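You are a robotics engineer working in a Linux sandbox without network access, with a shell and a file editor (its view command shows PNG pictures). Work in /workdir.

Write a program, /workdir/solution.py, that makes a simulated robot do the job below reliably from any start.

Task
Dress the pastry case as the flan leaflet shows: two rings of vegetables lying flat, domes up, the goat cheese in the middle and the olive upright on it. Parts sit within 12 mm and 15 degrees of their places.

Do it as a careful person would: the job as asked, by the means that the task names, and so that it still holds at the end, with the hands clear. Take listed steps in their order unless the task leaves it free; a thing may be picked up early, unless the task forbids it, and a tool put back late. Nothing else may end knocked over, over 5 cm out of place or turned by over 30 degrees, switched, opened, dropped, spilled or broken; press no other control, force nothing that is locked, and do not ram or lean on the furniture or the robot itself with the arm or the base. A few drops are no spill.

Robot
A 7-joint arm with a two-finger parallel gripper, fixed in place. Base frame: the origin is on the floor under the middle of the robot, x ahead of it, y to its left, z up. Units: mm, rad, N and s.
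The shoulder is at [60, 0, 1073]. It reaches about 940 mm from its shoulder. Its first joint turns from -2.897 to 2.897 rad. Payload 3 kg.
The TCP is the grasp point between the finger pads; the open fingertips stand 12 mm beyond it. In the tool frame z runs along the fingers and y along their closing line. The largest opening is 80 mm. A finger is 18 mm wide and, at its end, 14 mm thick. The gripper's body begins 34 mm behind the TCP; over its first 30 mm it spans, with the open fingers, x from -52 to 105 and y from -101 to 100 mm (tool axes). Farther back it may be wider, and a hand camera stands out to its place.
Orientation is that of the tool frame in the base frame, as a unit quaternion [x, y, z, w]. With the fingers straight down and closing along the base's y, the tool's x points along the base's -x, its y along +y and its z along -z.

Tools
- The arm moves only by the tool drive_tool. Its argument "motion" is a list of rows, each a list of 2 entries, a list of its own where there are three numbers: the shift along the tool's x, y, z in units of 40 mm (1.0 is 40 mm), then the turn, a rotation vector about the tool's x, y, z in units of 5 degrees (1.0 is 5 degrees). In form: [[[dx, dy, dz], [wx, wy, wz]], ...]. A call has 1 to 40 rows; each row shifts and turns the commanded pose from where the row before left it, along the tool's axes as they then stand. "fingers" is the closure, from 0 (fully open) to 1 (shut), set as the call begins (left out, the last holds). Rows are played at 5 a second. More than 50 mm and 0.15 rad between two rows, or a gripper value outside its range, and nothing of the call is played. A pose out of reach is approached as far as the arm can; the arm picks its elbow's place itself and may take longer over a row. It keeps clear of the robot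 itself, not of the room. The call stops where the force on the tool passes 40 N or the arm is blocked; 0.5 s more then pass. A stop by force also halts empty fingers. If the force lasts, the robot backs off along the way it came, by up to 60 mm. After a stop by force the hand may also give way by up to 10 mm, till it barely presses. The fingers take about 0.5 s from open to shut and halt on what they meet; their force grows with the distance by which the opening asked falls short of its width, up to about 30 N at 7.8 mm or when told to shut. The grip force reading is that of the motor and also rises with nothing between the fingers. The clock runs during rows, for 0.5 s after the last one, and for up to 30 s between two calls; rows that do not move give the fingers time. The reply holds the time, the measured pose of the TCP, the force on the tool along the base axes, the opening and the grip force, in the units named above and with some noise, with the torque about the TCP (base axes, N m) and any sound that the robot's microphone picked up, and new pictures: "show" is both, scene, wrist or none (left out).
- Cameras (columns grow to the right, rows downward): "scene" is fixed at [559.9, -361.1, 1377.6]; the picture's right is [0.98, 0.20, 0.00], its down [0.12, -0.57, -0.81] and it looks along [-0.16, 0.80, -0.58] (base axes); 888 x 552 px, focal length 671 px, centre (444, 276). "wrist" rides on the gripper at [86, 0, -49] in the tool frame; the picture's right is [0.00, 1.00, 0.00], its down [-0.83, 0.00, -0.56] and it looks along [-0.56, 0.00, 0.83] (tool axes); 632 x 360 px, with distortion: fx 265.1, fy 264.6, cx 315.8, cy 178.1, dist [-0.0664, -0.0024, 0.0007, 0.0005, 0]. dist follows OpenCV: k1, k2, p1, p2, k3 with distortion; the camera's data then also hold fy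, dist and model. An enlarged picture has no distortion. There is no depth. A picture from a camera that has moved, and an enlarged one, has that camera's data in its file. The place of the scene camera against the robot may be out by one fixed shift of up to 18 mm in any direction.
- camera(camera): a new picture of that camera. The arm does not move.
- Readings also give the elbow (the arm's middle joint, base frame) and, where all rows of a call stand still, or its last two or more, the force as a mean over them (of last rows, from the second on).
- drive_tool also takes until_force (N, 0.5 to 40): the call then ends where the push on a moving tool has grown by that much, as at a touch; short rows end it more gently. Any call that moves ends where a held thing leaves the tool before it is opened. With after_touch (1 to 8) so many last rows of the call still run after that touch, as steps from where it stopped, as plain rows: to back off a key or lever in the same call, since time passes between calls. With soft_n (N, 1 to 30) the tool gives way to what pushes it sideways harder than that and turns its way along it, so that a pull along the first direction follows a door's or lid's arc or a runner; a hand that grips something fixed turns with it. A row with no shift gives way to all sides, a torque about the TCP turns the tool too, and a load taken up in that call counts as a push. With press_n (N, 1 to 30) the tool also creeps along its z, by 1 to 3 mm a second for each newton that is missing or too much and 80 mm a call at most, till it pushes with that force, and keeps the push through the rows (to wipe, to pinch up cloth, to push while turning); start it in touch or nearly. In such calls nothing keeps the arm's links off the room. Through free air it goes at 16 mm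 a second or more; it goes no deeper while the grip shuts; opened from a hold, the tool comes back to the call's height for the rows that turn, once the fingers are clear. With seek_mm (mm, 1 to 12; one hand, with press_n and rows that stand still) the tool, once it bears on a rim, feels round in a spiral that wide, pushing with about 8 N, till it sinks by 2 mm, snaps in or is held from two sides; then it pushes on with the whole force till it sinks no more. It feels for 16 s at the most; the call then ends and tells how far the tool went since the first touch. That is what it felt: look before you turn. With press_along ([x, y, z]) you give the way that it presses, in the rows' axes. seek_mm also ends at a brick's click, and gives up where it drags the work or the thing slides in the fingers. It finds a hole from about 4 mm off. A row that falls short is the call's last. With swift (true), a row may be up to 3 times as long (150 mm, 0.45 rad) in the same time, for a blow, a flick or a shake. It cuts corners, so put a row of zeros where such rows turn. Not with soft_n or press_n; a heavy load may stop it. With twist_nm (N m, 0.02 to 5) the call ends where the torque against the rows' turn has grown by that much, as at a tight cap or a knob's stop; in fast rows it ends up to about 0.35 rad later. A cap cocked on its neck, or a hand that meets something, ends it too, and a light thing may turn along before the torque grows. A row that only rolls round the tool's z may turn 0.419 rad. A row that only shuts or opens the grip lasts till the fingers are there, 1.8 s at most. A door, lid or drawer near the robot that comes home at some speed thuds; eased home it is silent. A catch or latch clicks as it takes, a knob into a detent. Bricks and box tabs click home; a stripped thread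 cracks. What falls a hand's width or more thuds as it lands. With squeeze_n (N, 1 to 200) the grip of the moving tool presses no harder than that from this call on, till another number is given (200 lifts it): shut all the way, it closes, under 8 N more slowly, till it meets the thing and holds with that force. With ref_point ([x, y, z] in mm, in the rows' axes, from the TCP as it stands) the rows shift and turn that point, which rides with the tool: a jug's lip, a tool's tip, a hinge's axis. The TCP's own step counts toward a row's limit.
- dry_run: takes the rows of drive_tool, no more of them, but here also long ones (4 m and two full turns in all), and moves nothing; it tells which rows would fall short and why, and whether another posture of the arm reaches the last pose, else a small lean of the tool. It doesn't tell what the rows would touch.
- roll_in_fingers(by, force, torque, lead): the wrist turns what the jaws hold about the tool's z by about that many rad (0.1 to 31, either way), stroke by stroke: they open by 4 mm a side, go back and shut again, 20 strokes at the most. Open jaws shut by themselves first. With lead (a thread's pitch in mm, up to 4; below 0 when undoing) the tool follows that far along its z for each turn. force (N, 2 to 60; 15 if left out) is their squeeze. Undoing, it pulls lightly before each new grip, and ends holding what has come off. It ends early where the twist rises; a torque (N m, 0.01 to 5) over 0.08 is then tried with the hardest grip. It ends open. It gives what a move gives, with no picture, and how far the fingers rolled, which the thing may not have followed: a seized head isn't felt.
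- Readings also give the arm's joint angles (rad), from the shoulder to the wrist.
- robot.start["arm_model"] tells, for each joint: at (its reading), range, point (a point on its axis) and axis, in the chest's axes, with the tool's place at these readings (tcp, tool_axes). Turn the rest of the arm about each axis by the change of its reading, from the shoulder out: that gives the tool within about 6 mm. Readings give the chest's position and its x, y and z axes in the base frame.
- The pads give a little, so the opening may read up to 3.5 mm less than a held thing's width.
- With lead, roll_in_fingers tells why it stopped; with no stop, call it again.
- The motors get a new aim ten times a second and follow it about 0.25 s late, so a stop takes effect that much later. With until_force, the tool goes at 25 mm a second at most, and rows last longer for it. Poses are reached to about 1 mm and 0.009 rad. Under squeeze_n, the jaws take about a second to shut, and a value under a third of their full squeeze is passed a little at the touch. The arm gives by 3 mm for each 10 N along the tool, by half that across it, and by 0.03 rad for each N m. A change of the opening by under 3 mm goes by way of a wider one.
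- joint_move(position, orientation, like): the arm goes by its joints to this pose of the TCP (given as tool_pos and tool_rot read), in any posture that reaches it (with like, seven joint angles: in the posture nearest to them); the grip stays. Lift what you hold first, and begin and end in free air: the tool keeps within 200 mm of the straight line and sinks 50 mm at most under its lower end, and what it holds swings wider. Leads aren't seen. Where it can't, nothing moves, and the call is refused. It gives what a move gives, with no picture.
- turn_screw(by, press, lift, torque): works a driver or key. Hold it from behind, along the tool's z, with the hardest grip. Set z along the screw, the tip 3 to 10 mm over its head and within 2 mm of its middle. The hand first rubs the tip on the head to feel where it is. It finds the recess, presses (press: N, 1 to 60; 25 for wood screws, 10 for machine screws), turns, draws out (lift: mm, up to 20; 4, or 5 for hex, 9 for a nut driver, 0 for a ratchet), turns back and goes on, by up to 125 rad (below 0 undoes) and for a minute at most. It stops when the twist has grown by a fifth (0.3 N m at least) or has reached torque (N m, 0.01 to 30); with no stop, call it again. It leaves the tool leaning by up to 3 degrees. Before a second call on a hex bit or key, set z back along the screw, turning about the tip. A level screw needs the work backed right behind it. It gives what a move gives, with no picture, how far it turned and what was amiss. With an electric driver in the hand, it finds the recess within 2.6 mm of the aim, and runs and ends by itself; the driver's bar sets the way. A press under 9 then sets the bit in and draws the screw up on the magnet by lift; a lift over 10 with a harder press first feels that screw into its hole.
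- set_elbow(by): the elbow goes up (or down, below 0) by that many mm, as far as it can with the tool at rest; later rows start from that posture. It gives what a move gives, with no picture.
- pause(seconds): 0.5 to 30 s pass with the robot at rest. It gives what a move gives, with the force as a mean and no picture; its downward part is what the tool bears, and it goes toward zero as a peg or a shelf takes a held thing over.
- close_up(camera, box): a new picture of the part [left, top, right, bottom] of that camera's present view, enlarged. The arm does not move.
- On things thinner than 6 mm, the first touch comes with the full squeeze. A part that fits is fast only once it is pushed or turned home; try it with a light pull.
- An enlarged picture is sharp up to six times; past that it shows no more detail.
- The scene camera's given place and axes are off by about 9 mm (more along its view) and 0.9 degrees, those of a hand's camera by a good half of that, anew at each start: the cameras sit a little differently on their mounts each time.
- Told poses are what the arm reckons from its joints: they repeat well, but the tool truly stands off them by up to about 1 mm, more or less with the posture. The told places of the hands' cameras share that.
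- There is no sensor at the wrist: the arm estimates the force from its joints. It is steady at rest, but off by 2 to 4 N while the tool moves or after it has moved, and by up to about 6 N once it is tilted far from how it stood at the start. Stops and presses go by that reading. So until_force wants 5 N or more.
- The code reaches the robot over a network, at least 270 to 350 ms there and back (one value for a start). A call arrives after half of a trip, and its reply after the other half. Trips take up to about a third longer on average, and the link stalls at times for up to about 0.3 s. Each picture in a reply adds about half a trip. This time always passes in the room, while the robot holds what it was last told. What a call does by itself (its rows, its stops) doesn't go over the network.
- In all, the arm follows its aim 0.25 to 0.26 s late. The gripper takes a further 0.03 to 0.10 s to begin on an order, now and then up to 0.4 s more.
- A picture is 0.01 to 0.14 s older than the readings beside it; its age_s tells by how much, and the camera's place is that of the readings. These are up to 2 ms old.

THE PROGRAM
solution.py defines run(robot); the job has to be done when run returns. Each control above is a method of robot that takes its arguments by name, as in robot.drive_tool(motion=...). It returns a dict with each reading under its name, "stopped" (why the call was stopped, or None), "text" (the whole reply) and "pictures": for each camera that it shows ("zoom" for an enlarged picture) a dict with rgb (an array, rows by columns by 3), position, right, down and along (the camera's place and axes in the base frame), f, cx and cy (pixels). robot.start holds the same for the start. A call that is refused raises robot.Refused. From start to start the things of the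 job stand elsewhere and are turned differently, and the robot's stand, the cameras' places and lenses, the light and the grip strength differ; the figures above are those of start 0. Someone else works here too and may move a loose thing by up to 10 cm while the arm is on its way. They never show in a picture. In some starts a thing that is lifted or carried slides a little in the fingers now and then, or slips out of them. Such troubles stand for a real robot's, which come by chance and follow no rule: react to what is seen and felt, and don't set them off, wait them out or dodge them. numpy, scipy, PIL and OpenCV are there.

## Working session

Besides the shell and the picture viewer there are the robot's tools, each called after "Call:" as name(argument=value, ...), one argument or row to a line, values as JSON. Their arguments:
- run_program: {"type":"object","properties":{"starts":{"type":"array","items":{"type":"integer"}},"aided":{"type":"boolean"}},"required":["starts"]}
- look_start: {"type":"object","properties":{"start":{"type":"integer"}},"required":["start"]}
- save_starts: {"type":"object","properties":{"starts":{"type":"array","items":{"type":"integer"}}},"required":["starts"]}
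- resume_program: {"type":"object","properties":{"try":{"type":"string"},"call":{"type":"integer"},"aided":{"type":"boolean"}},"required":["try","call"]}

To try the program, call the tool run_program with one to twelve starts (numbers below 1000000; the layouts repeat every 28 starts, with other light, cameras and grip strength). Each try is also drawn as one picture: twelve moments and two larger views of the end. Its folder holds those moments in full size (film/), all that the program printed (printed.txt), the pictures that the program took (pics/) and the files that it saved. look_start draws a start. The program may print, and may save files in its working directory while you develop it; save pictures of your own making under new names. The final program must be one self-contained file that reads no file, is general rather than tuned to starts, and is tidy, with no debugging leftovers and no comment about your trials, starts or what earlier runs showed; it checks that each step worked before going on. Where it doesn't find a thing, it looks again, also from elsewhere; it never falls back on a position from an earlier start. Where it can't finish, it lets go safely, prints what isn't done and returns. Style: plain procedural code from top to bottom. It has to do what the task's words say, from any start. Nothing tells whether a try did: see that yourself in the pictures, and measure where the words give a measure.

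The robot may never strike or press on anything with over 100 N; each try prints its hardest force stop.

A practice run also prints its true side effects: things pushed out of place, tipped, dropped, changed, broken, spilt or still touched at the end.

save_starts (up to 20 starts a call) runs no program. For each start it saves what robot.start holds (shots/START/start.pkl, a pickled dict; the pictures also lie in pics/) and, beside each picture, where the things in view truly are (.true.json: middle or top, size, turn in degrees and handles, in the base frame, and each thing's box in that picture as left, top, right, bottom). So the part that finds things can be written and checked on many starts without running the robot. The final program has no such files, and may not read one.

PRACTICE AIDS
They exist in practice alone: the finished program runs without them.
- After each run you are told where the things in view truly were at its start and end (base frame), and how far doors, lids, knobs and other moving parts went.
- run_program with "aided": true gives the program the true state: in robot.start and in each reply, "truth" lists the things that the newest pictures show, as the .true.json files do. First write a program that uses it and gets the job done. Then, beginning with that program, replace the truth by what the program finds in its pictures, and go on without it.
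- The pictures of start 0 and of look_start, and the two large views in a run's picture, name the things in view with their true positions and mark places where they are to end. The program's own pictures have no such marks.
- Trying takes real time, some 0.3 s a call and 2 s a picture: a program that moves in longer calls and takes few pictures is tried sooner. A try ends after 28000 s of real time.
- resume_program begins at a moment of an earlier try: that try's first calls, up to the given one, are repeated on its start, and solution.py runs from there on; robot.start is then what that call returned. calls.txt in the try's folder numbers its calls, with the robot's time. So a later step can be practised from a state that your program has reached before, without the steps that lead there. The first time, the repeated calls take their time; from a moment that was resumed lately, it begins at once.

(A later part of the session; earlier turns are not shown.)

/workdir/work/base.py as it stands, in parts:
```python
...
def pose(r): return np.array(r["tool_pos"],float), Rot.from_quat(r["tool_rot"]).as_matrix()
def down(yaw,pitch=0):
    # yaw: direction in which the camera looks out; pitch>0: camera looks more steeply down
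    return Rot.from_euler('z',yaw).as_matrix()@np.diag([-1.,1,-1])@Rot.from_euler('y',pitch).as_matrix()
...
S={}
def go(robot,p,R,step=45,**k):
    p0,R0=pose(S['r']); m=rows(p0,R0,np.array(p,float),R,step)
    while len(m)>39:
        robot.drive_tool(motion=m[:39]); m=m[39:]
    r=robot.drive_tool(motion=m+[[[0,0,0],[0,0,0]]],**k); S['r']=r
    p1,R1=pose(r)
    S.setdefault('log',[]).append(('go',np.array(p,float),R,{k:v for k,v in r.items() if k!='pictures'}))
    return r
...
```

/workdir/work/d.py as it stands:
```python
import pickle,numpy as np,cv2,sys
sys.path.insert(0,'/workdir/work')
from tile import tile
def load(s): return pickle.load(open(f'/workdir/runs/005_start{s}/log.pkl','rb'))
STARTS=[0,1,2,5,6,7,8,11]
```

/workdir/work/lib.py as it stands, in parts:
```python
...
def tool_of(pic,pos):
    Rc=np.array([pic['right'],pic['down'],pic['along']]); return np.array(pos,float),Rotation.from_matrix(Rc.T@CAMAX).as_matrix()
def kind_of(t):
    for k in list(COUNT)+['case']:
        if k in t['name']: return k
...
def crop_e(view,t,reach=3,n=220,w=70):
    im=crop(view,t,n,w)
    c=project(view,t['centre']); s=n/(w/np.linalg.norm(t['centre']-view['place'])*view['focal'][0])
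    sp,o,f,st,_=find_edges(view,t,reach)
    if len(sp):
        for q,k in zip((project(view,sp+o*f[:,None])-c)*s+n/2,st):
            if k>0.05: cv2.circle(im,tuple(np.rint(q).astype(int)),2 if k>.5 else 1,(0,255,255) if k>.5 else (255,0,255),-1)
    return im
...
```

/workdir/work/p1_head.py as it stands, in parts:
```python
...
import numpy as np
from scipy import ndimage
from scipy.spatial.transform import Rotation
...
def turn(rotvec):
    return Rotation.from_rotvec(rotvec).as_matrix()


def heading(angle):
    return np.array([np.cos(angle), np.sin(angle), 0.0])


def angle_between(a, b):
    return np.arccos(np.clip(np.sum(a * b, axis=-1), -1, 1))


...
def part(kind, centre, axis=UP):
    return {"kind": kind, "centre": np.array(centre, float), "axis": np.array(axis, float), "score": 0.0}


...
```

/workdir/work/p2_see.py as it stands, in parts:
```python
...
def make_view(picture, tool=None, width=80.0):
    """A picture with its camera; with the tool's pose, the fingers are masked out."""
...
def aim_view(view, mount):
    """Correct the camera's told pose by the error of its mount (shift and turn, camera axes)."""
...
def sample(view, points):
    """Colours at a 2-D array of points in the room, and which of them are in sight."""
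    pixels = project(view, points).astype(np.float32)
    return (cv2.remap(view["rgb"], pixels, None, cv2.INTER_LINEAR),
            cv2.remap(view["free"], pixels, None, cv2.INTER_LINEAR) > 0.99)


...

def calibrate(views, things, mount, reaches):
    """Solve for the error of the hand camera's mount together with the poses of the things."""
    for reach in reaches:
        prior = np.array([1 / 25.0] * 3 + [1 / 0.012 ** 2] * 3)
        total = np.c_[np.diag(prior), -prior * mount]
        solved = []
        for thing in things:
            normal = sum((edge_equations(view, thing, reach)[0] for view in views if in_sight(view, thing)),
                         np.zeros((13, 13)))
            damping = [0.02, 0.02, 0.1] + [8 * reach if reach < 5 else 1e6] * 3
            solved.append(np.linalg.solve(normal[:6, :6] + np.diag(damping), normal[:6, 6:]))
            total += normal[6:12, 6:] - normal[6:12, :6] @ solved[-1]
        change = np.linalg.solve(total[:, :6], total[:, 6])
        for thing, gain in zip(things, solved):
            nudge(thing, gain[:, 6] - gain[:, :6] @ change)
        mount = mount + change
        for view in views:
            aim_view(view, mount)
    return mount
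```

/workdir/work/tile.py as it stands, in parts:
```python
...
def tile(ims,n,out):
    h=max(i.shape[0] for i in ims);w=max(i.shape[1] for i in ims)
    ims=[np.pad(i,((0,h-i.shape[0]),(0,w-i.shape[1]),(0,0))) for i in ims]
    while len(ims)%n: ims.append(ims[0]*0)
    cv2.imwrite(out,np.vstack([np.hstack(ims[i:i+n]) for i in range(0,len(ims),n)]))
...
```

View /workdir/work/t.png

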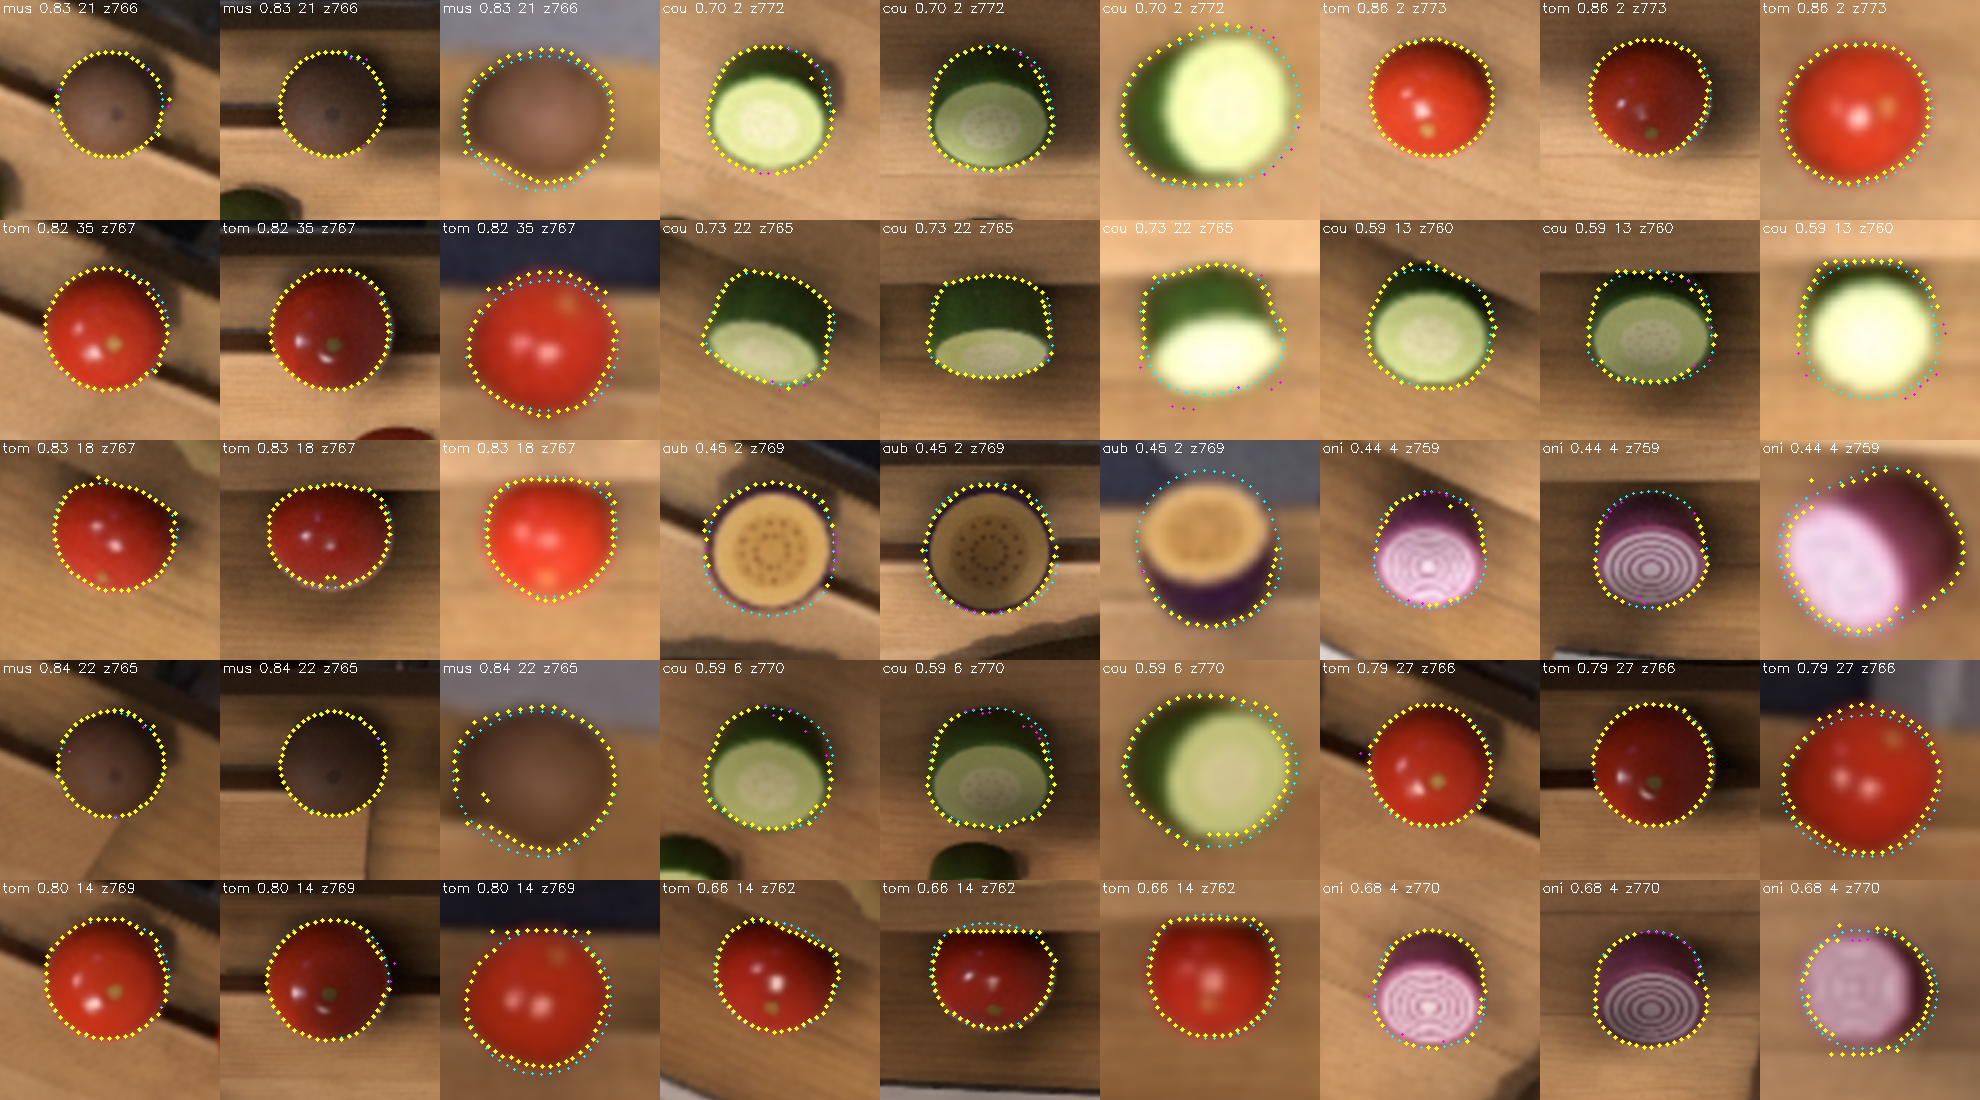

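```bash
cd /workdir/work; cat > p3_cal.py <<'E'


# ---------------------------------------------------------------- the hand camera's mount

def plane(centre, angle, half, step):
    """A level grid of points round the centre; its columns run along the heading."""
    u, v = np.meshgrid(np.arange(-half[0], half[0] + step / 2, step), np.arange(-half[1], half[1] + step / 2, step))
    return centre + u[..., None] * heading(angle) + v[..., None] * heading(angle + np.pi / 2)


def speckle(view, grid, keep):
    """The fine dark pattern that the camera sees on a grid with 0.5 mm steps."""
    rgb, seen = sample(view, grid)
    grey = np.log(rgb[..., 1] + 10)
    fine = cv2.GaussianBlur(grey, (0, 0), 4.0) - cv2.GaussianBlur(grey, (0, 0), 1.3)
    return np.clip(fine, 0, 0.04) * ndimage.binary_erosion(seen, iterations=8) * keep


def match_patches(views, centre, reach):
    """Pairs of sight lines, in camera axes, that meet the same patch of the filling."""
    grid = plane(centre, 0.0, (150, 150), 0.5)
    keep = np.linalg.norm(grid - centre, axis=-1) < 105
    maps = [speckle(view, grid, keep).astype(np.float32) for view in views]
    size, span = (70 if reach > 10 else 44), int(reach * 2)
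    pairs = []
    for i, j in zip(*np.triu_indices(len(views), 1)):
        for row, col in np.ndindex(3, 3):
            row, col = 190 + 110 * row, 190 + 110 * col
            patch = maps[i][row - size:row + size + 1, col - size:col + size + 1]
            area = maps[j][row - size - span:row + size + span + 1, col - size - span:col + size + span + 1]
            if patch.std() < 1e-4 or area.std() < 1e-4:
                continue
            score = cv2.matchTemplate(area, patch, cv2.TM_CCOEFF_NORMED)
            y, x = np.unravel_index(score.argmax(), score.shape)
            if score[y, x] < (0.25 if reach > 10 else 0.45) or not (0 < x < 2 * span and 0 < y < 2 * span):
                continue
            shift = [k - span + (c - a) / (2 * (2 * b - a - c) + 1e-9)
                     for k, (a, b, c) in ((x, score[y, x - 1:x + 2]), (y, score[y - 1:y + 2, x]))]
            spot = grid[row, col]
            pairs.append((i, views[i]["axes"] @ (spot - views[i]["place"]),
                          j, views[j]["axes"] @ (spot + 0.5 * np.append(shift, 0) - views[j]["place"])))
    return [np.array(column) for column in zip(*pairs)]


def calibrate(views, centre):
    """The error of the camera's mount and the filling's height, or None where the pictures disagree."""
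    places = np.array([view["told"][0] for view in views])
    axes = np.array([view["told"][1] for view in views])
    guess = np.append(np.zeros(6), centre[2])

    def landing(x, index, rays):
        start = places[index] + x[:3] @ axes[index]
        way = np.einsum("ni,nij->nj", rays @ turn(x[3:6]).T, axes[index])
        return (start + way * ((x[6] - start[:, 2]) / way[:, 2])[:, None])[:, :2]

    def misfit(x, i, first, j, second):
        return np.append(landing(x, i, first) - landing(x, j, second), x[:6] / ([15.0] * 3 + [0.02] * 3))

    for reach in (32, 12, 4, 3):
        pairs = match_patches(views, np.append(centre[:2], guess[6]), reach)
        if not pairs or len(pairs[0]) < 12:
            return None
        for scale in (reach / 2, reach / 8):
            guess = optimize.least_squares(misfit, guess, args=pairs, loss="cauchy", f_scale=scale,
                                           x_scale=[1, 1, 1, 0.003, 0.003, 0.003, 1]).x
        for view in views:
            aim_view(view, guess[:6])
    good = np.linalg.norm(misfit(guess, *pairs)[:-6].reshape(-1, 2), axis=1) < 1.5
    links = np.bincount(np.append(pairs[0][good], pairs[2][good]), minlength=len(views))
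    DBG.append((len(good), good.mean(), links, np.median(np.abs(misfit(guess, *pairs)))))
    return (guess[:6], guess[6]) if np.sum(links >= 5) >= len(views) - 1 else None
E
python3 - <<'E'
s=open('p2_see.py').read()
s=s[:s.index("\n\ndef calibrate(")]
open('p2_see.py','w').write(s)
s=open('p1_head.py').read().replace("from scipy import ndimage","from scipy import ndimage, optimize")
open('p1_head.py','w').write(s)
E
echo "DBG=[]" >> lib.py
cat > e5.py <<'E'
from lib import *
import time
out={};ims=[]
for s in STARTS:
    D=load(s); t0=time.time()
    V=[make_view(p,tool_of(p,pos),w) for tag,p,pos,w in D['log']]
    C=np.array(D['things'][0]['centre'])+[3,3,5]
    r=calibrate(V[3:7],C)
    print(s,DBG[-1:],'t%.1f'%(time.time()-t0))
    if r is None: continue
    m,z=r; print('    ',m[:3],np.degrees(m[3:]),'z %.2f'%z); out[s]=m
    v=V[4]; p,R=v['tool']
    X,Y=np.meshgrid(np.arange(-25,25,1/6),np.r_[np.arange(-60,-32,1/6),np.arange(32,60,1/6)])
    im=sample(v,p+X[...,None]*R[:,0]+Y[...,None]*R[:,1]+12*R[:,2])[0][...,::-1].astype('u1').copy()
    for x in (-9,9): im[:,(x+25)*6]=(0,0,255)
    for y in (120,168+48): im[y]=(0,0,255)
    ims.append(im)
tile(ims,4,'t.png')
pickle.dump(out,open('mounts.pkl','wb'))
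E
python3 e5.py
```

```text
0 [(51, np.float64(1.0), array([26, 26, 24, 26]), np.float64(0.16520166132687564))] t1.8
     [-0.56  3.87 -0.45] [-0.39  0.2   0.33] z 773.02
1 [(44, np.float64(1.0), array([22, 20, 24, 22]), np.float64(0.1512193770397232))] t1.6
     [-4.25  0.14 -0.45] [0.42 0.48 0.04] z 771.88
2 [(54, np.float64(1.0), array([27, 27, 27, 27]), np.float64(0.08636122134646484))] t1.4
     [ 2.44 -4.22 15.53] [ 0.45 -0.32 -0.5 ] z 771.60
5 [(53, np.float64(1.0), array([26, 27, 26, 27]), np.float64(0.11885911989782016))] t1.3
     [-5.91  2.48 -1.14] [-0.08  0.29  0.09] z 771.00
6 [(50, np.float64(1.0), array([24, 25, 25, 26]), np.float64(0.12176289367565118))] t1.3
     [-2.67 -0.19  5.62] [ 0.05 -0.17  0.14] z 771.92
7 [(54, np.float64(1.0), array([27, 27, 27, 27]), np.float64(0.15564354291610982))] t1.2
     [ 2.61 -4.45 30.28] [-0.2   0.69 -0.48] z 771.41
8 [(54, np.float64(1.0), array([27, 27, 27, 27]), np.float64(0.08688124923516227))] t1.3
     [-2.06 -4.57  1.16] [-0.21  0.32 -0.14] z 771.27
11 [(50, np.float64(1.0), array([23, 26, 25, 26]), np.float64(0.1427403498038302))] t1.3
     [-1.5   1.03 24.41] [-0.23  0.53 -1.07] z 771.07
```

View /workdir/work/t.png

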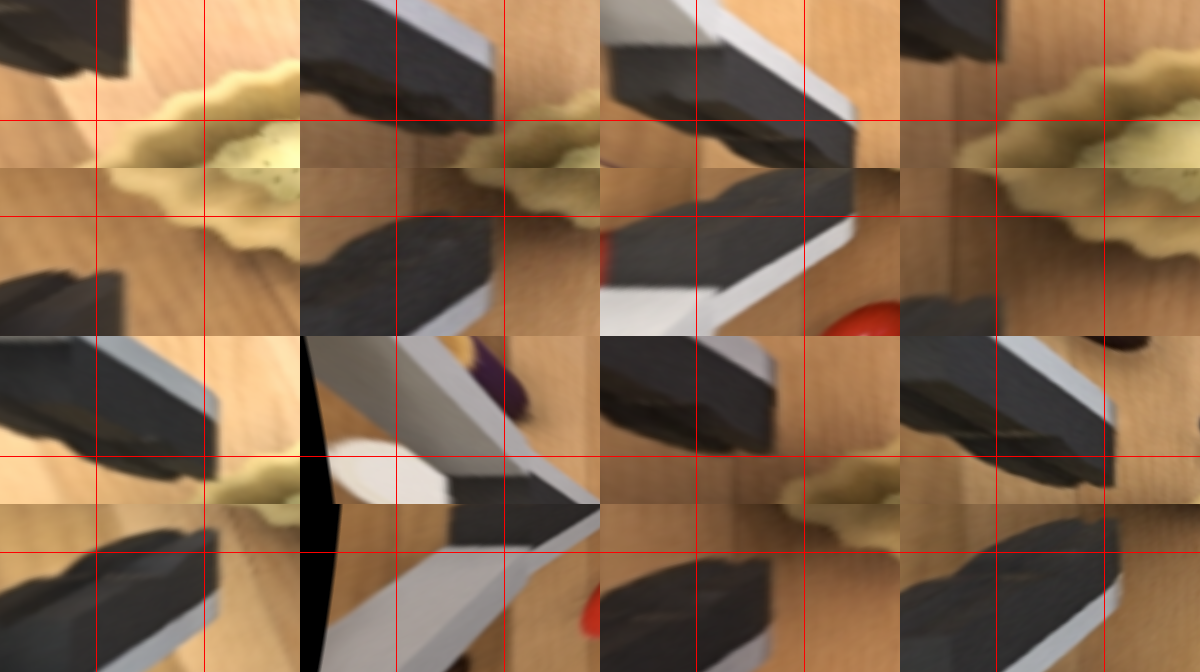

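```bash
cd /workdir; cat work/base.py > solution.py; cat >> solution.py <<'E'
def run(robot):
    S['r']=robot.start
    T=robot.start['truth']; C=np.array(T[0]['centre']); a=np.radians(45)
    u=np.array([np.sin(a),-np.cos(a),0]); v=np.array([np.cos(a),np.sin(a),0])
    log=[]; out=open('out.txt','w')
    def say(*x): print(*x,file=out,flush=True)
    def snap(tag):
        r=robot.camera(camera='wrist'); log.append((tag,r['pictures']['wrist'],r['tool_pos'] if 'tool_pos' in r else S['r']['tool_pos'],S['r']['width'])); return r
    def g(p,R,tag='',**k):
        r=go(robot,p,R,**k); p1,R1=pose(r)
        say(tag,np.round(p1-p,1),np.round(np.degrees(Rot.from_matrix(R.T@R1).as_rotvec()),2),r['stopped'],r['force'],r['width'],r['grip_force'],r['clock']); return r
    p,R=pose(S['r']); go(robot,[p[0],p[1],max(p[2],1080)],R)
    for yaw,pitch,h,off in ((a,0.3,300,0.3),(a-1.4,0.0,135,0.5),(a-0.5,0.45,170,0.25),(a+0.4,-0.2,230,0.45),(a+1.6,0.0,135,0.5)):
        R=down(yaw,pitch)
        d=R@np.array([-np.sin(off),0,np.cos(off)])
        go(robot,C-d*h/-d[2]-R@[86,0,-49],R); r=snap('cal')
    say(r.keys(),r['text'])
    R=down(a); P=C+[0,0,80]
    for i in range(3): g(P,R,'same')
    for i in range(2):
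        r=robot.drive_tool(motion=[[[0,0,0],[0,0,0]]]); S['r']=r; say('still',np.round(pose(r)[0]-P,1))
    for d in ([1,0,0],[2,0,0],[0,0,0],[0,30,0],[0,30,-30],[0,30,-30],[0,0,0]): g(P+d,R,str(d))
    k=0
    for name,tip,force in (('tomato',2.5,4),('courg',7,4),('mush',2.5,3),('auber',9,5),('onion',9,2)):
        t=[t for t in T if name in t['name'] and t['tilt']==0 and t['foot_top_z'][0]>755]
        if not t: continue
        t=t[0]; c=np.array(t['centre']); c[2]=762+12+tip; say(t)
        g(c+[0,0,50],R,'above',fingers=1-(t['size'][0]+16)/80); snap('pre')
        g(c,R,'down',step=15); snap('at')
        r=robot.drive_tool(motion=[[[0,0,0],[0,0,0]]],fingers=1,squeeze_n=force); S['r']=r; say('shut',r['width'],r['grip_force'],r['force'],r['clock'],r['text'].split('clock')[0])
        r=robot.drive_tool(motion=[[[0,0,0],[0,0,0]]]*3); S['r']=r; say('shut',r['width'],r['grip_force'],r['force'],r['clock'])
        g(c+[0,0,40],R,'lift',step=20); snap('held')
        q=C+np.array([np.cos(k),np.sin(k),0])*75; q[2]=c[2]+10+0.5; k+=1.25
        g(q+[0,0,30],R,'over'); snap('over')
        r=g(q,R,'set',step=10); w=r['width']
        r=robot.drive_tool(motion=[[[0,0,0],[0,0,0]]]*2,fingers=1-(w+4)/80); S['r']=r; say('open',r['width'],r['grip_force'],r['force'],r['clock'],r['text'].split('clock')[0])
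        g(q+[0,0,45],R,'up',step=20); r=snap('after'); say(q,[x for x in r['truth'] if np.linalg.norm(np.array(x['centre'])-q)<25])
    q=C+u*190; q[2]=762+12
    g(q+[0,0,45],R,fingers=1)
    for st in (1,0.5):
        g(q+[0,0,6],R,'pretouch'); g(q-[0,0,5],R,'touch',step=st,until_force=5)
        r=robot.pause(seconds=0.5); S['r']=r; say(r['tool_pos'],r['force'])
    g(q+[0,0,80],R,fingers=0)
    pickle.dump(dict(log=log,things=T),open('log.pkl','wb'))
E
```

```text
(no output)
```

Call:
run_program(
  starts=[7,11,1],
  aided=true,
)

```text
start 7: the program ran to its end; ended at 153 s after 101 calls; force stops 0; side effects: none; picture: runs/007_start7/film.png
truly, at the start (base frame, mm): pastry case middle [297.0, 453.0, 775.0], turned -45.0 degrees; tomato half middle [27.0, 478.0, 769.0], turned -30.0 degrees; courgette round middle [11.0, 574.0, 770.0], turned 93.0 degrees; aubergine round middle [437.0, 164.0, 770.0], turned -136.0 degrees; tomato half middle [131.0, 568.0, 772.0], turned 39.0 degrees; courgette round middle [73.0, 632.0, 770.0], turned -82.0 degrees; aubergine round middle [564.0, 435.0, 766.0], turned 56.0 degrees; tomato half middle [201.0, 612.0, 772.0], turned -9.0 degrees; courgette round middle [123.0, 685.0, 770.0], turned -22.0 degrees; aubergine round middle [604.0, 257.0, 770.0], turned -17.0 degrees; tomato half middle [237.0, 676.0, 772.0], turned -38.0 degrees; courgette round middle [319.0, 686.0, 765.0], turned -55.0 degrees; aubergine round middle [501.0, 216.0, 770.0], turned -96.0 degrees; onion round middle [455.0, 88.0, 770.0], turned -18.0 degrees; mushroom cap middle [-38.0, 630.0, 771.0], turned -117.0 degrees; onion round middle [334.0, 190.0, 770.0], turned 2.0 degrees
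truly, at the end (base frame, mm): pastry case middle [297.0, 453.0, 775.0], turned -45.0 degrees; tomato half middle [27.0, 478.0, 769.0], turned -30.0 degrees; courgette round middle [320.0, 524.0, 779.0], turned 94.0 degrees; aubergine round middle [236.0, 410.0, 779.0], turned -135.0 degrees; tomato half middle [371.0, 454.0, 781.0], turned 39.0 degrees; courgette round middle [73.0, 632.0, 770.0], turned -82.0 degrees; aubergine round middle [564.0, 435.0, 766.0], turned 56.0 degrees; tomato half middle [201.0, 612.0, 772.0], turned -9.0 degrees; courgette round middle [123.0, 685.0, 770.0], turned -22.0 degrees; aubergine round middle [604.0, 257.0, 770.0], turned -17.0 degrees; tomato half middle [237.0, 676.0, 772.0], turned -38.0 degrees; courgette round middle [319.0, 686.0, 765.0], turned -55.0 degrees; aubergine round middle [501.0, 216.0, 770.0], turned -95.0 degrees; onion round middle [318.0, 381.0, 779.0], turned -18.0 degrees; mushroom cap middle [237.0, 498.0, 780.0], turned -117.0 degrees; onion round middle [427.0, 183.0, 770.0], turned 8.0 degrees

start 11: the program ran to its end; ended at 148 s after 101 calls; force stops 0; side effects: none; picture: runs/007_start11/film.png
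truly, at the start (base frame, mm): pastry case middle [509.0, 382.0, 775.0], turned -45.0 degrees; tomato half middle [291.0, 448.0, 772.0], turned 141.0 degrees; courgette round middle [224.0, 503.0, 770.0], turned 93.0 degrees; aubergine round middle [746.0, 325.0, 770.0], turned -42.0 degrees; tomato half middle [344.0, 498.0, 772.0], turned 39.0 degrees; courgette round middle [285.0, 562.0, 770.0], turned -82.0 degrees; aubergine round middle [666.0, 198.0, 770.0], turned -92.0 degrees; tomato half middle [388.0, 548.0, 772.0], turned 155.0 degrees; courgette round middle [335.0, 615.0, 770.0], turned -22.0 degrees; aubergine round middle [578.0, 93.0, 770.0], turned 9.0 degrees; tomato half middle [667.0, 473.0, 768.0], turned -127.0 degrees; courgette round middle [478.0, 639.0, 770.0], turned 175.0 degrees; aubergine round middle [800.0, 122.0, 770.0], turned 157.0 degrees; onion round middle [831.0, 175.0, 770.0], turned -124.0 degrees; mushroom cap middle [174.0, 559.0, 771.0], turned -117.0 degrees; onion round middle [760.0, 8.0, 765.0], turned 175.0 degrees
truly, at the end (base frame, mm): pastry case middle [509.0, 382.0, 775.0], turned -45.0 degrees; tomato half middle [584.0, 381.0, 781.0], turned 140.0 degrees; courgette round middle [532.0, 452.0, 779.0], turned 96.0 degrees; aubergine round middle [449.0, 339.0, 779.0], turned -42.0 degrees; courgette round middle [285.0, 562.0, 770.0], turned -82.0 degrees; aubergine round middle [666.0, 198.0, 770.0], turned -92.0 degrees; tomato half middle [388.0, 548.0, 772.0], turned 155.0 degrees; courgette round middle [335.0, 615.0, 770.0], turned -22.0 degrees; aubergine round middle [578.0, 93.0, 770.0], turned 9.0 degrees; tomato half middle [667.0, 473.0, 768.0], turned -127.0 degrees; courgette round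 middle [478.0, 639.0, 770.0], turned 175.0 degrees; aubergine round middle [800.0, 122.0, 770.0], turned 157.0 degrees; onion round middle [531.0, 309.0, 779.0], turned -124.0 degrees; mushroom cap middle [449.0, 426.0, 780.0], turned -118.0 degrees; onion round middle [760.0, 8.0, 765.0], turned 175.0 degrees; mushroom cap middle [225.0, 614.0, 771.0], turned 40.0 degrees

start 1: the program ran to its end; ended at 131 s after 87 calls; force stops 0; side effects: none; picture: runs/007_start1/film.png
truly, at the start (base frame, mm): pastry case middle [403.0, 488.0, 775.0], turned -45.0 degrees; tomato half middle [152.0, 487.0, 768.0], turned 114.0 degrees; courgette round middle [117.0, 609.0, 770.0], turned 93.0 degrees; aubergine round middle [531.0, 223.0, 770.0], turned -162.0 degrees; tomato half middle [183.0, 556.0, 772.0], turned 116.0 degrees; courgette round middle [179.0, 668.0, 770.0], turned -82.0 degrees; aubergine round middle [322.0, 320.0, 766.0], turned -156.0 degrees; tomato half middle [282.0, 654.0, 772.0], turned 155.0 degrees; courgette round middle [494.0, 660.0, 758.0], turned -21.0 degrees; aubergine round middle [588.0, 109.0, 770.0], turned 32.0 degrees; tomato half middle [550.0, 601.0, 766.0], turned 3.0 degrees; courgette round middle [441.0, 705.0, 765.0], turned -22.0 degrees; aubergine round middle [625.0, 380.0, 770.0], turned -63.0 degrees; onion round middle [721.0, 303.0, 770.0], turned 57.0 degrees; mushroom cap middle [51.0, 589.0, 766.0], turned -49.0 degrees; onion round middle [665.0, 497.0, 758.0], turned -23.0 degrees
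truly, at the end (base frame, mm): pastry case middle [403.0, 488.0, 775.0], turned -45.0 degrees; tomato half middle [152.0, 487.0, 768.0], turned 114.0 degrees; courgette round middle [427.0, 559.0, 779.0], turned 93.0 degrees; aubergine round middle [343.0, 532.0, 779.0], turned -162.0 degrees; tomato half middle [478.0, 488.0, 781.0], turned 117.0 degrees; courgette round middle [179.0, 668.0, 770.0], turned -82.0 degrees; aubergine round middle [322.0, 320.0, 766.0], turned -156.0 degrees; tomato half middle [282.0, 654.0, 772.0], turned 155.0 degrees; courgette round middle [494.0, 660.0, 758.0], turned -21.0 degrees; aubergine round middle [588.0, 109.0, 770.0], turned 32.0 degrees; courgette round middle [441.0, 705.0, 765.0], turned -22.0 degrees; aubergine round middle [625.0, 380.0, 770.0], turned -62.0 degrees; onion round middle [341.0, 445.0, 779.0], turned 57.0 degrees; mushroom cap middle [51.0, 589.0, 766.0], turned -49.0 degrees; onion round middle [665.0, 497.0, 758.0], turned -23.0 degrees; mushroom cap middle [119.0, 720.0, 771.0], turned 40.0 degrees
```

```bash
cd /workdir; cut -c1-260 runs/007_start11/out.txt; grep -A1 touch runs/007_start{7,1}/out.txt | cut -c1-200
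```

```text
dict_keys(['stopped', 'text', 'taken', 'truth', 'pictures']) taken
same [ 0.4 -0.1  0.1] [-0.11 -0.04  0.23] None [-1.4, -0.1, 0.7] 80.0 0.1 21.4
same [0.3 0.  0. ] [-0.11 -0.04  0.08] None [-0.9, 0.2, 0.2] 80.0 0.1 22.7
same [0.3 0.  0. ] [-0.11 -0.04  0.08] None [-0.9, -0.2, 0.3] 80.0 0.0 24.0
still [0.3 0.  0. ]
still [0.3 0.  0. ]
[1, 0, 0] [-0.8  0.1  0. ] [0.42 0.18 0.08] None [-1.0, 1.4, -0.6] 80.0 0.1 27.3
[2, 0, 0] [ 0.3 -0.2  0.2] [-0.11 -0.04 -0.43] None [-0.7, 0.0, -0.5] 80.0 0.0 28.6
[0, 0, 0] [-0.1  0.3  0.3] [-0.11 -0.04  0.08] None [-0.8, -0.6, 0.4] 80.0 0.2 29.8
[0, 30, 0] [-0.3  0.  -0.6] [-0.11 -0.04  0.08] None [-1.2, 1.0, -0.2] 80.0 0.0 31.0
[0, 30, -30] [ 0.1 -0.4  0.5] [-0.11 -0.04  0.08] None [-1.0, 0.3, 0.0] 80.0 0.0 32.2
[0, 30, -30] [ 0.2 -0.1 -0.3] [0.47 0.07 0.08] None [-0.9, 0.2, -0.4] 80.0 0.1 33.5
[0, 0, 0] [ 0.   0.2 -0.1] [-0.06 -0.15  0.08] None [-1.4, 0.6, -1.2] 80.0 0.0 34.7
{'name': 'tomato half', 'centre': [291.0, 448.0, 772.0], 'size': [40.0, 40.0, 21.0], 'yaw': 141.0, 'tilt': 0, 'foot_top_z': [762.0, 783.0]}
above [-0.3 -0.7  0.6] [-0.06 -0.15  0.08] None [-1.5, -0.7, -0.7] 56.1 0.0 36.9
down [ 0.3  0.1 -0.8] [-0.11 -0.04 -0.39] None [-1.7, 0.3, 1.0] 56.1 0.0 39.1
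shut 38.1 2.9 [-1.6, -0.3, 0.4] 41.8 
shut 38.1 2.8 [-1.6, -0.2, 0.3] 43.2
lift [-0.1  0.   0.4] [-0.11 -0.04  0.08] None [-1.1, 0.8, -1.4] 38.1 2.8 44.9
over [ 0.2 -0.6 -0.5] [0.06 0.15 0.08] None [-0.4, 0.9, -0.4] 38.1 2.7 47.9
set [-0.5  0.3  0.7] [0.11 0.04 0.08] None [-1.4, 0.0, -0.5] 38.1 2.5 50.0
open 42.2 0.0 [-2.0, 0.1, -0.9] 51.2 
up [ 0.3  0.3 -0.1] [0.11 0.04 0.08] None [-0.5, 0.7, -0.1] 42.2 0.0 52.8
[584. 382. 787.] [{'name': 'tomato half', 'centre': [584.0, 381.0, 781.0], 'size': [40.0, 40.0, 21.0], 'yaw': 140.0, 'tilt': 0, 'foot_top_z': [771.0, 792.0]}]
{'name': 'courgette round', 'centre': [224.0, 503.0, 770.0], 'size': [38.0, 38.0, 17.0], 'yaw': 93.0, 'tilt': 0, 'foot_top_z': [762.0, 779.0]}
above [-0.3 -1.3  0.4] [0.11 0.04 0.08] None [-1.6, 0.0, -1.3] 54.2 0.1 56.1
down [-0.7  0.4 -0.3] [ 0.11  0.04 -0.39] None [-1.2, 0.1, 0.7] 54.2 0.0 58.4
shut 37.2 2.4 [-2.2, 0.3, 0.6] 61.1 
shut 37.2 3.0 [-2.2, 0.2, 0.5] 62.5
lift [ 0.3 -0.7  0. ] [-0.36 -0.03  0.08] None [-1.9, 1.1, -1.1] 37.2 2.3 64.1
over [0.1 0.1 0.3] [ 0.09 -0.21  0.08] None [-1.6, -0.2, -0.9] 36.6 4.2 67.0
set [-0.2  0.5  0.1] [ 0.02  0.26 -0.03] None [-0.4, -0.2, -0.3] 36.6 4.4 69.3
open 40.0 0.1 [-1.3, -0.3, -0.1] 71.0 
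up [ 0.2 -0.7  0.3] [ 0.04 -0.11  0.08] None [-0.7, 0.7, -0.8] 40.0 0.1 72.7
[532.64917718 453.17384645 791.5       ] [{'name': 'courgette round', 'centre': [532.0, 452.0, 779.0], 'size': [38.0, 38.0, 17.0], 'yaw': 96.0, 'tilt': 0, 'foot_top_z': [771.0, 788.0]}]
{'name': 'mushroom cap', 'centre': [174.0, 559.0, 771.0], 'size': [34.0, 34.0, 18.0], 'yaw': -117.0, 'tilt': 0, 'foot_top_z': [762.0, 780.0]}
above [-1.1 -1.  -0.8] [ 0.19 -0.17 -0.28] None [-0.2, 0.4, 0.4] 50.2 0.0 76.0
down [ 0.2 -0.3 -0.5] [0.11 0.04 0.23] None [-0.5, 0.8, 1.3] 50.2 0.1 78.3
shut 31.9 2.1 [-0.6, 1.1, 1.3] 81.1 
shut 31.9 1.6 [-0.7, 1.1, 1.4] 82.5
lift [0.2 0.1 0.8] [ 0.02  0.26 -0.28] None [-1.8, 0.8, -1.0] 31.9 1.7 84.1
over [ 0.2 -1.1 -1.2] [ 0.09 -0.21  0.44] None [-2.3, 0.1, -0.8] 31.9 1.8 86.9
set [-0.4  0.3  0.2] [-0.21 -0.09 -0.54] None [-1.4, 1.1, -0.3] 31.9 2.2 89.1
open 36.0 0.1 [-1.3, 0.5, 0.0] 90.3 
up [-0.3 -0.2 -0.5] [-0.21 -0.09 -0.03] None [-1.8, 1.5, 0.2] 36.0 0.1 92.0
[448.91422883 426.88541081 787.        ] [{'name': 'mushroom cap', 'centre': [449.0, 426.0, 780.0], 'size': [34.0, 34.0, 18.0], 'yaw': -118.0, 'tilt': 0, 'foot_top_z': [771.0, 789.0]}]
{'name': 'aubergine round', 'centre': [746.0, 325.0, 770.0], 'size': [40.0, 40.0, 17.0], 'yaw': -42.0, 'tilt': 0, 'foot_top_z': [762.0, 779.0]}
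above [-0.2  0.7  0.1] [-0.04  0.11  0.23] None [-1.5, -0.3, -0.3] 56.1 0.1 95.6
down [ 0.8 -1.3  0.4] [-0.04  0.11  0.23] None [-2.4, 1.0, 0.0] 56.1 0.1 98.7
shut 38.4 5.7 [-1.8, 0.7, -0.2] 101.3 
shut 38.4 4.9 [-1.9, 0.8, -0.2] 102.7
lift [-0.5 -0.2  0.1] [ 0.06  0.15 -0.13] None [-1.2, 0.9, -1.2] 38.4 5.1 104.2
over [-0.3  1.2 -1.7] [ 0.19 -0.17 -0.03] None [-0.7, 0.3, 0.1] 38.4 5.2 107.0
set [0.3 0.3 0.4] [ 0.04 -0.11  0.44] None [-1.3, 0.1, -0.4] 38.4 5.1 109.2
open 42.5 0.0 [-1.4, 0.1, -0.6] 110.6 
up [-0.3 -0.1 -0.2] [ 0.02  0.26 -0.18] None [-2.7, -0.1, -1.3] 42.5 0.1 112.2
[447.4580482  339.13290109 793.5       ] [{'name': 'aubergine round', 'centre': [449.0, 339.0, 779.0], 'size': [40.0, 40.0, 17.0], 'yaw': -42.0, 'tilt': 0, 'foot_top_z': [771.0, 788.0]}]
{'name': 'onion round', 'centre': [831.0, 175.0, 770.0], 'size': [34.0, 34.0, 17.0], 'yaw': -124.0, 'tilt': 0, 'foot_top_z': [762.0, 779.0]}
above [ 0.8  0.  -0.3] [ 0.    0.   -0.18] None [-2.0, 0.8, -0.8] 50.5 0.0 116.1
down [-0.2  0.4  0. ] [-0.15  0.06  0.33] None [-1.2, 1.1, 0.3] 50.5 0.0 118.3
shut 33.2 1.7 [-1.3, 1.1, 0.6] 120.8 
shut 33.2 1.4 [-1.4, 1.1, 0.4] 122.2
lift [ 0.6 -0.5  0.3] [ 0.    0.   -0.18] None [-1.9, 0.4, -0.8] 33.2 1.6 123.6
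over [-0.7  0.3 -1.1] [ 0.    0.   -0.18] None [-1.1, 0.6, -1.1] 33.2 2.3 126.8
set [-0.1 -0.2  0.3] [ 0.13 -0.32  0.23] None [-0.5, -0.9, -0.5] 33.2 1.2 128.8
open 37.2 0.0 [-0.3, -0.5, -1.1] 130.0 
up [0.  0.5 0.1] [-0.04  0.11  0.23] None [-1.6, -1.0, -0.5] 37.2 0.1 131.7
[530.27466391 310.0806794  793.5       ] [{'name': 'onion round', 'centre': [531.0, 309.0, 779.0], 'size': [34.0, 34.0, 17.0], 'yaw': -124.0, 'tilt': 0, 'foot_top_z': [771.0, 788.0]}]
 [ 0.6  0.3 -0.2] [ 0.21  0.09 -0.39] None [-1.3, 1.0, -0.5] 15.2 0.0 134.2
pretouch [ 0.  -0.4 -0.2] [-0.36 -0.03  0.08] None [-1.2, 1.0, -0.2] 0.9 0.0 135.5
touch [-0.5  0.6  5. ] [0.11 0.04 0.08] stopped in row 9: the force on the tool changed by as much as was asked; the commanded pose now lies on the row's line, as far along as the tool got [-1.6, 0.5, 0.3] 0.0 18.8 138.1
[643.1, 248.1, 774.0] [-2.4, 0.1, 0.2]
pretouch [ 0.3 -0.7  0. ] [0.11 0.04 0.08] None [-2.6, 0.2, -1.2] 0.0 18.8 140.6
touch [ 0.  -0.7  5.3] [0.11 0.04 0.08] stopped in row 17: the force on the tool changed by as much as was asked; the commanded pose now lies on the row's line, as far along as the tool got [-1.5, -0.5, 0.2] 0.0 18.8 144.8
[643.4, 247.0, 774.3] [-1.1, -0.1, 0.0]
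 [ 0.  -0.2  0.3] [-0.11 -0.04 -0.18] None [-2.1, 0.2, -0.9] 80.0 0.0 147.5
runs/007_start7/out.txt:pretouch [-0.1 -0.  -0.2] [-0.21 -0.09 -0.03] None [0.7, -0.5, -1.6] 0.0 19.5 140.5
runs/007_start7/out.txt:touch [0.5 0.2 5.1] [-0.17 -0.19  0.08] stopped in row 8: the force on the tool changed by as much as was asked; the commanded pose now lies on the row's line, as far along as 
runs/007_start7/out.txt-[431.9, 318.9, 774.1] [-0.9, 1.1, -0.8]
runs/007_start7/out.txt:pretouch [-0.5 -0.5 -0.2] [ 0.06  0.15 -0.03] None [-0.6, 1.2, -1.4] 0.0 19.7 145.7
runs/007_start7/out.txt:touch [-0.5 -0.   5.2] [ 0.51 -0.04  0.08] stopped in row 17: the force on the tool changed by as much as was asked; the commanded pose now lies on the row's line, as far along
runs/007_start7/out.txt-[430.9, 318.7, 774.2] [-1.0, 2.0, 0.5]
--
runs/007_start1/out.txt:pretouch [0.  0.5 0.5] [-0.15  0.06 -0.03] None [-1.0, -0.2, 0.5] 0.7 0.0 119.1
runs/007_start1/out.txt:touch [-0.2  0.6  5.5] [-0.15  0.06 -0.03] stopped in row 8: the force on the tool changed by as much as was asked; the commanded pose now lies on the row's line, as far along 
runs/007_start1/out.txt-[537.3, 354.2, 774.5] [-2.3, 0.2, 2.3]
runs/007_start1/out.txt:pretouch [-0.3  0.6  0.1] [-0.15  0.06 -0.03] None [-0.9, 1.0, -1.3] 0.7 0.0 124.0
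runs/007_start1/out.txt:touch [-0.5  0.2  5.5] [-0.15  0.06 -0.03] stopped in row 16: the force on the tool changed by as much as was asked; the commanded pose now lies on the row's line, as far along
runs/007_start1/out.txt-[537.1, 353.8, 774.5] [0.4, 0.6, 0.5]
```

```bash
cd /workdir/work; cat > e5.py <<'E'
from lib import *
out={};ims=[];ims2=[]
for s in (1,7,11):
    D=pickle.load(open(f'../runs/007_start{s}/log.pkl','rb'))
    V=[make_view(p,tool_of(p,pos),w) for tag,p,pos,w in D['log']]
    C=np.array(D['things'][0]['centre'])+[3,3,5]
    r=calibrate(V[:5],C)
    print(s,DBG[-1:])
    m,z=r; print('    ',m[:3],np.degrees(m[3:]),'z %.2f'%z); out[s]=m
    for v in V: aim_view(v,m)
    print('    told cam in tool',(V[0]['told'][0]-V[0]['tool'][0])@V[0]['tool'][1])
    v=V[1]; p,R=v['tool']
    X,Y=np.meshgrid(np.arange(-25,25,1/6),np.r_[np.arange(-60,-32,1/6),np.arange(32,60,1/6)])
    im=sample(v,p+X[...,None]*R[:,0]+Y[...,None]*R[:,1]+12*R[:,2])[0][...,::-1].astype('u1').copy()
    for x in (-9,9): im[:,(x+25)*6]=(0,0,255)
    for y in (120,168+48): im[y]=(0,0,255)
    ims.append(im)
    for i,l in enumerate(D['log']):
        if l[0]=='pre':
            T=min(D['things'],key=lambda t:np.linalg.norm(np.array(t['centre'][:2])-l[2][:2])); k=kind_of(T)
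            c=np.array(T['centre'],float); c[2]=762+HEIGHT[k]/2
            t=fit([V[i]],part(k,c),[4,3,2,1.5,1.5],level=True); t2=fit(V[i:i+2],t,[2,1.5,1.5,1.5])
            h=fit([V[i+2]],part(k,t['centre']+[0,0,40]),[3,2,1.5,1.5])
            print('    ',k,t['centre']-c,'%.2f'%t['score'],t2['centre']-c,'%.0f'%np.degrees(angle_between(t2['axis'],UP)),'held',(h['centre']-V[i+2]['tool'][0])@V[i+2]['tool'][1],'exp',(t['centre']-V[i+1]['tool'][0])@V[i+1]['tool'][1],'%.2f %.0f'%(h['score'],np.degrees(angle_between(h['axis'],UP))))
            if s==11: ims2+=[crop_e(V[i+2],h,n=300)]
tile(ims+[ims[0]*0]*2+ims2,5,'t.png')
pickle.dump(out,open('mounts.pkl','wb'))
E
python3 e5.py
```

```text
1 [(71, np.float64(1.0), array([32, 28, 29, 25, 28]), np.float64(0.0804200478193593))]
     [-4.25  0.25 -4.5 ] [ 0.3   0.51 -0.11] z 771.77
    told cam in tool [ 86.23   0.73 -49.29]
     tomato [ 0.21  1.99 -0.  ] 0.84 [-0.36  1.79  0.62] 1 held [-4.75  1.01  7.65] exp [-1.26  1.53  3.73] 0.67 2
     courgette [ 0.58  1.89 -0.  ] 0.76 [0.27 1.43 0.59] 2 held [-2.28  1.1  12.43] exp [-0.87  0.56 10.91] 0.80 3
     aubergine [ 0.36  1.3  -0.  ] 0.52 [0.13 0.99 0.8 ] 2 held [-3.92  1.19 14.64] exp [-1.32  0.36 12.3 ] 0.46 6
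     onion [-0.22  2.05 -0.  ] 0.86 [-0.35  1.81  0.29] 1 held [-1.11  0.99 12.41] exp [-0.56  1.12 12.41] 0.98 2
7 [(75, np.float64(1.0), array([32, 30, 27, 32, 29]), np.float64(0.11909762839530913))]
     [ 3.57 -0.19  0.87] [-0.24  0.47 -0.  ] z 770.65
    told cam in tool [ 86.81   0.28 -48.74]
     tomato [-0.78  0.33 -0.  ] 0.89 [-0.93 -0.02  0.43] 0 held [1.57 0.75 2.82] exp [0.9  0.64 4.52] 0.62 10
     courgette [-0.39 -0.31 -0.  ] 0.67 [ 0.08  0.1  -0.9 ] 2 held [-2.94  0.52 13.97] exp [ 0.54  0.12 10.9 ] 0.73 8
     mushroom [-1.51  0.01 -0.  ] 0.86 [-1.44 -0.25  0.05] 1 held [-0.95  0.61  7.  ] exp [0.72 1.13 5.72] 0.91 5
     aubergine [-1.3   0.49 -0.  ] 0.39 [-0.73  0.84 -0.67] 3 held [-2.41  0.84 14.79] exp [ 0.03  0.86 12.9 ] 0.42 5
     onion [-1.34  0.72 -0.  ] 0.85 [-1.15  0.76 -0.32] 1 held [-0.26  0.41 13.48] exp [ 0.53  1.29 12.59] 0.99 1
11 [(74, np.float64(1.0), array([32, 29, 26, 32, 29]), np.float64(0.08013695498777906))]
     [-1.    2.34 17.15] [-0.15  0.21 -0.2 ] z 770.27
    told cam in tool [ 85.06  -0.23 -49.77]
     tomato [-0.26  0.63 -0.  ] 0.79 [-0.16  0.94 -0.59] 2 held [-4.66 -0.48  8.65] exp [0.01 0.76 3.22] 0.60 2
     courgette [-0.8   0.17 -0.  ] 0.62 [-0.4   0.67 -0.85] 1 held [-2.   -0.36 12.87] exp [ 0.22 -0.09 10.2 ] 0.72 4
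     mushroom [-0.68  0.57 -0.  ] 0.81 [-0.09  1.16 -1.29] 2 held [-0.71 -0.18  6.72] exp [0.01 1.24 5.02] 0.75 3
     aubergine [-0.15  0.82 -0.  ] 0.30 [ 0.87  1.61 -1.81] 1 held [-2.62 -0.22 14.06] exp [-0.84  2.17 12.9 ] 0.43 7
     onion [ 0.    0.39 -0.  ] 0.64 [ 0.78  1.29 -1.38] 1 held [-2.02 -0.34 14.84] exp [-0.14 -0.18 12.5 ] 0.96 2
```

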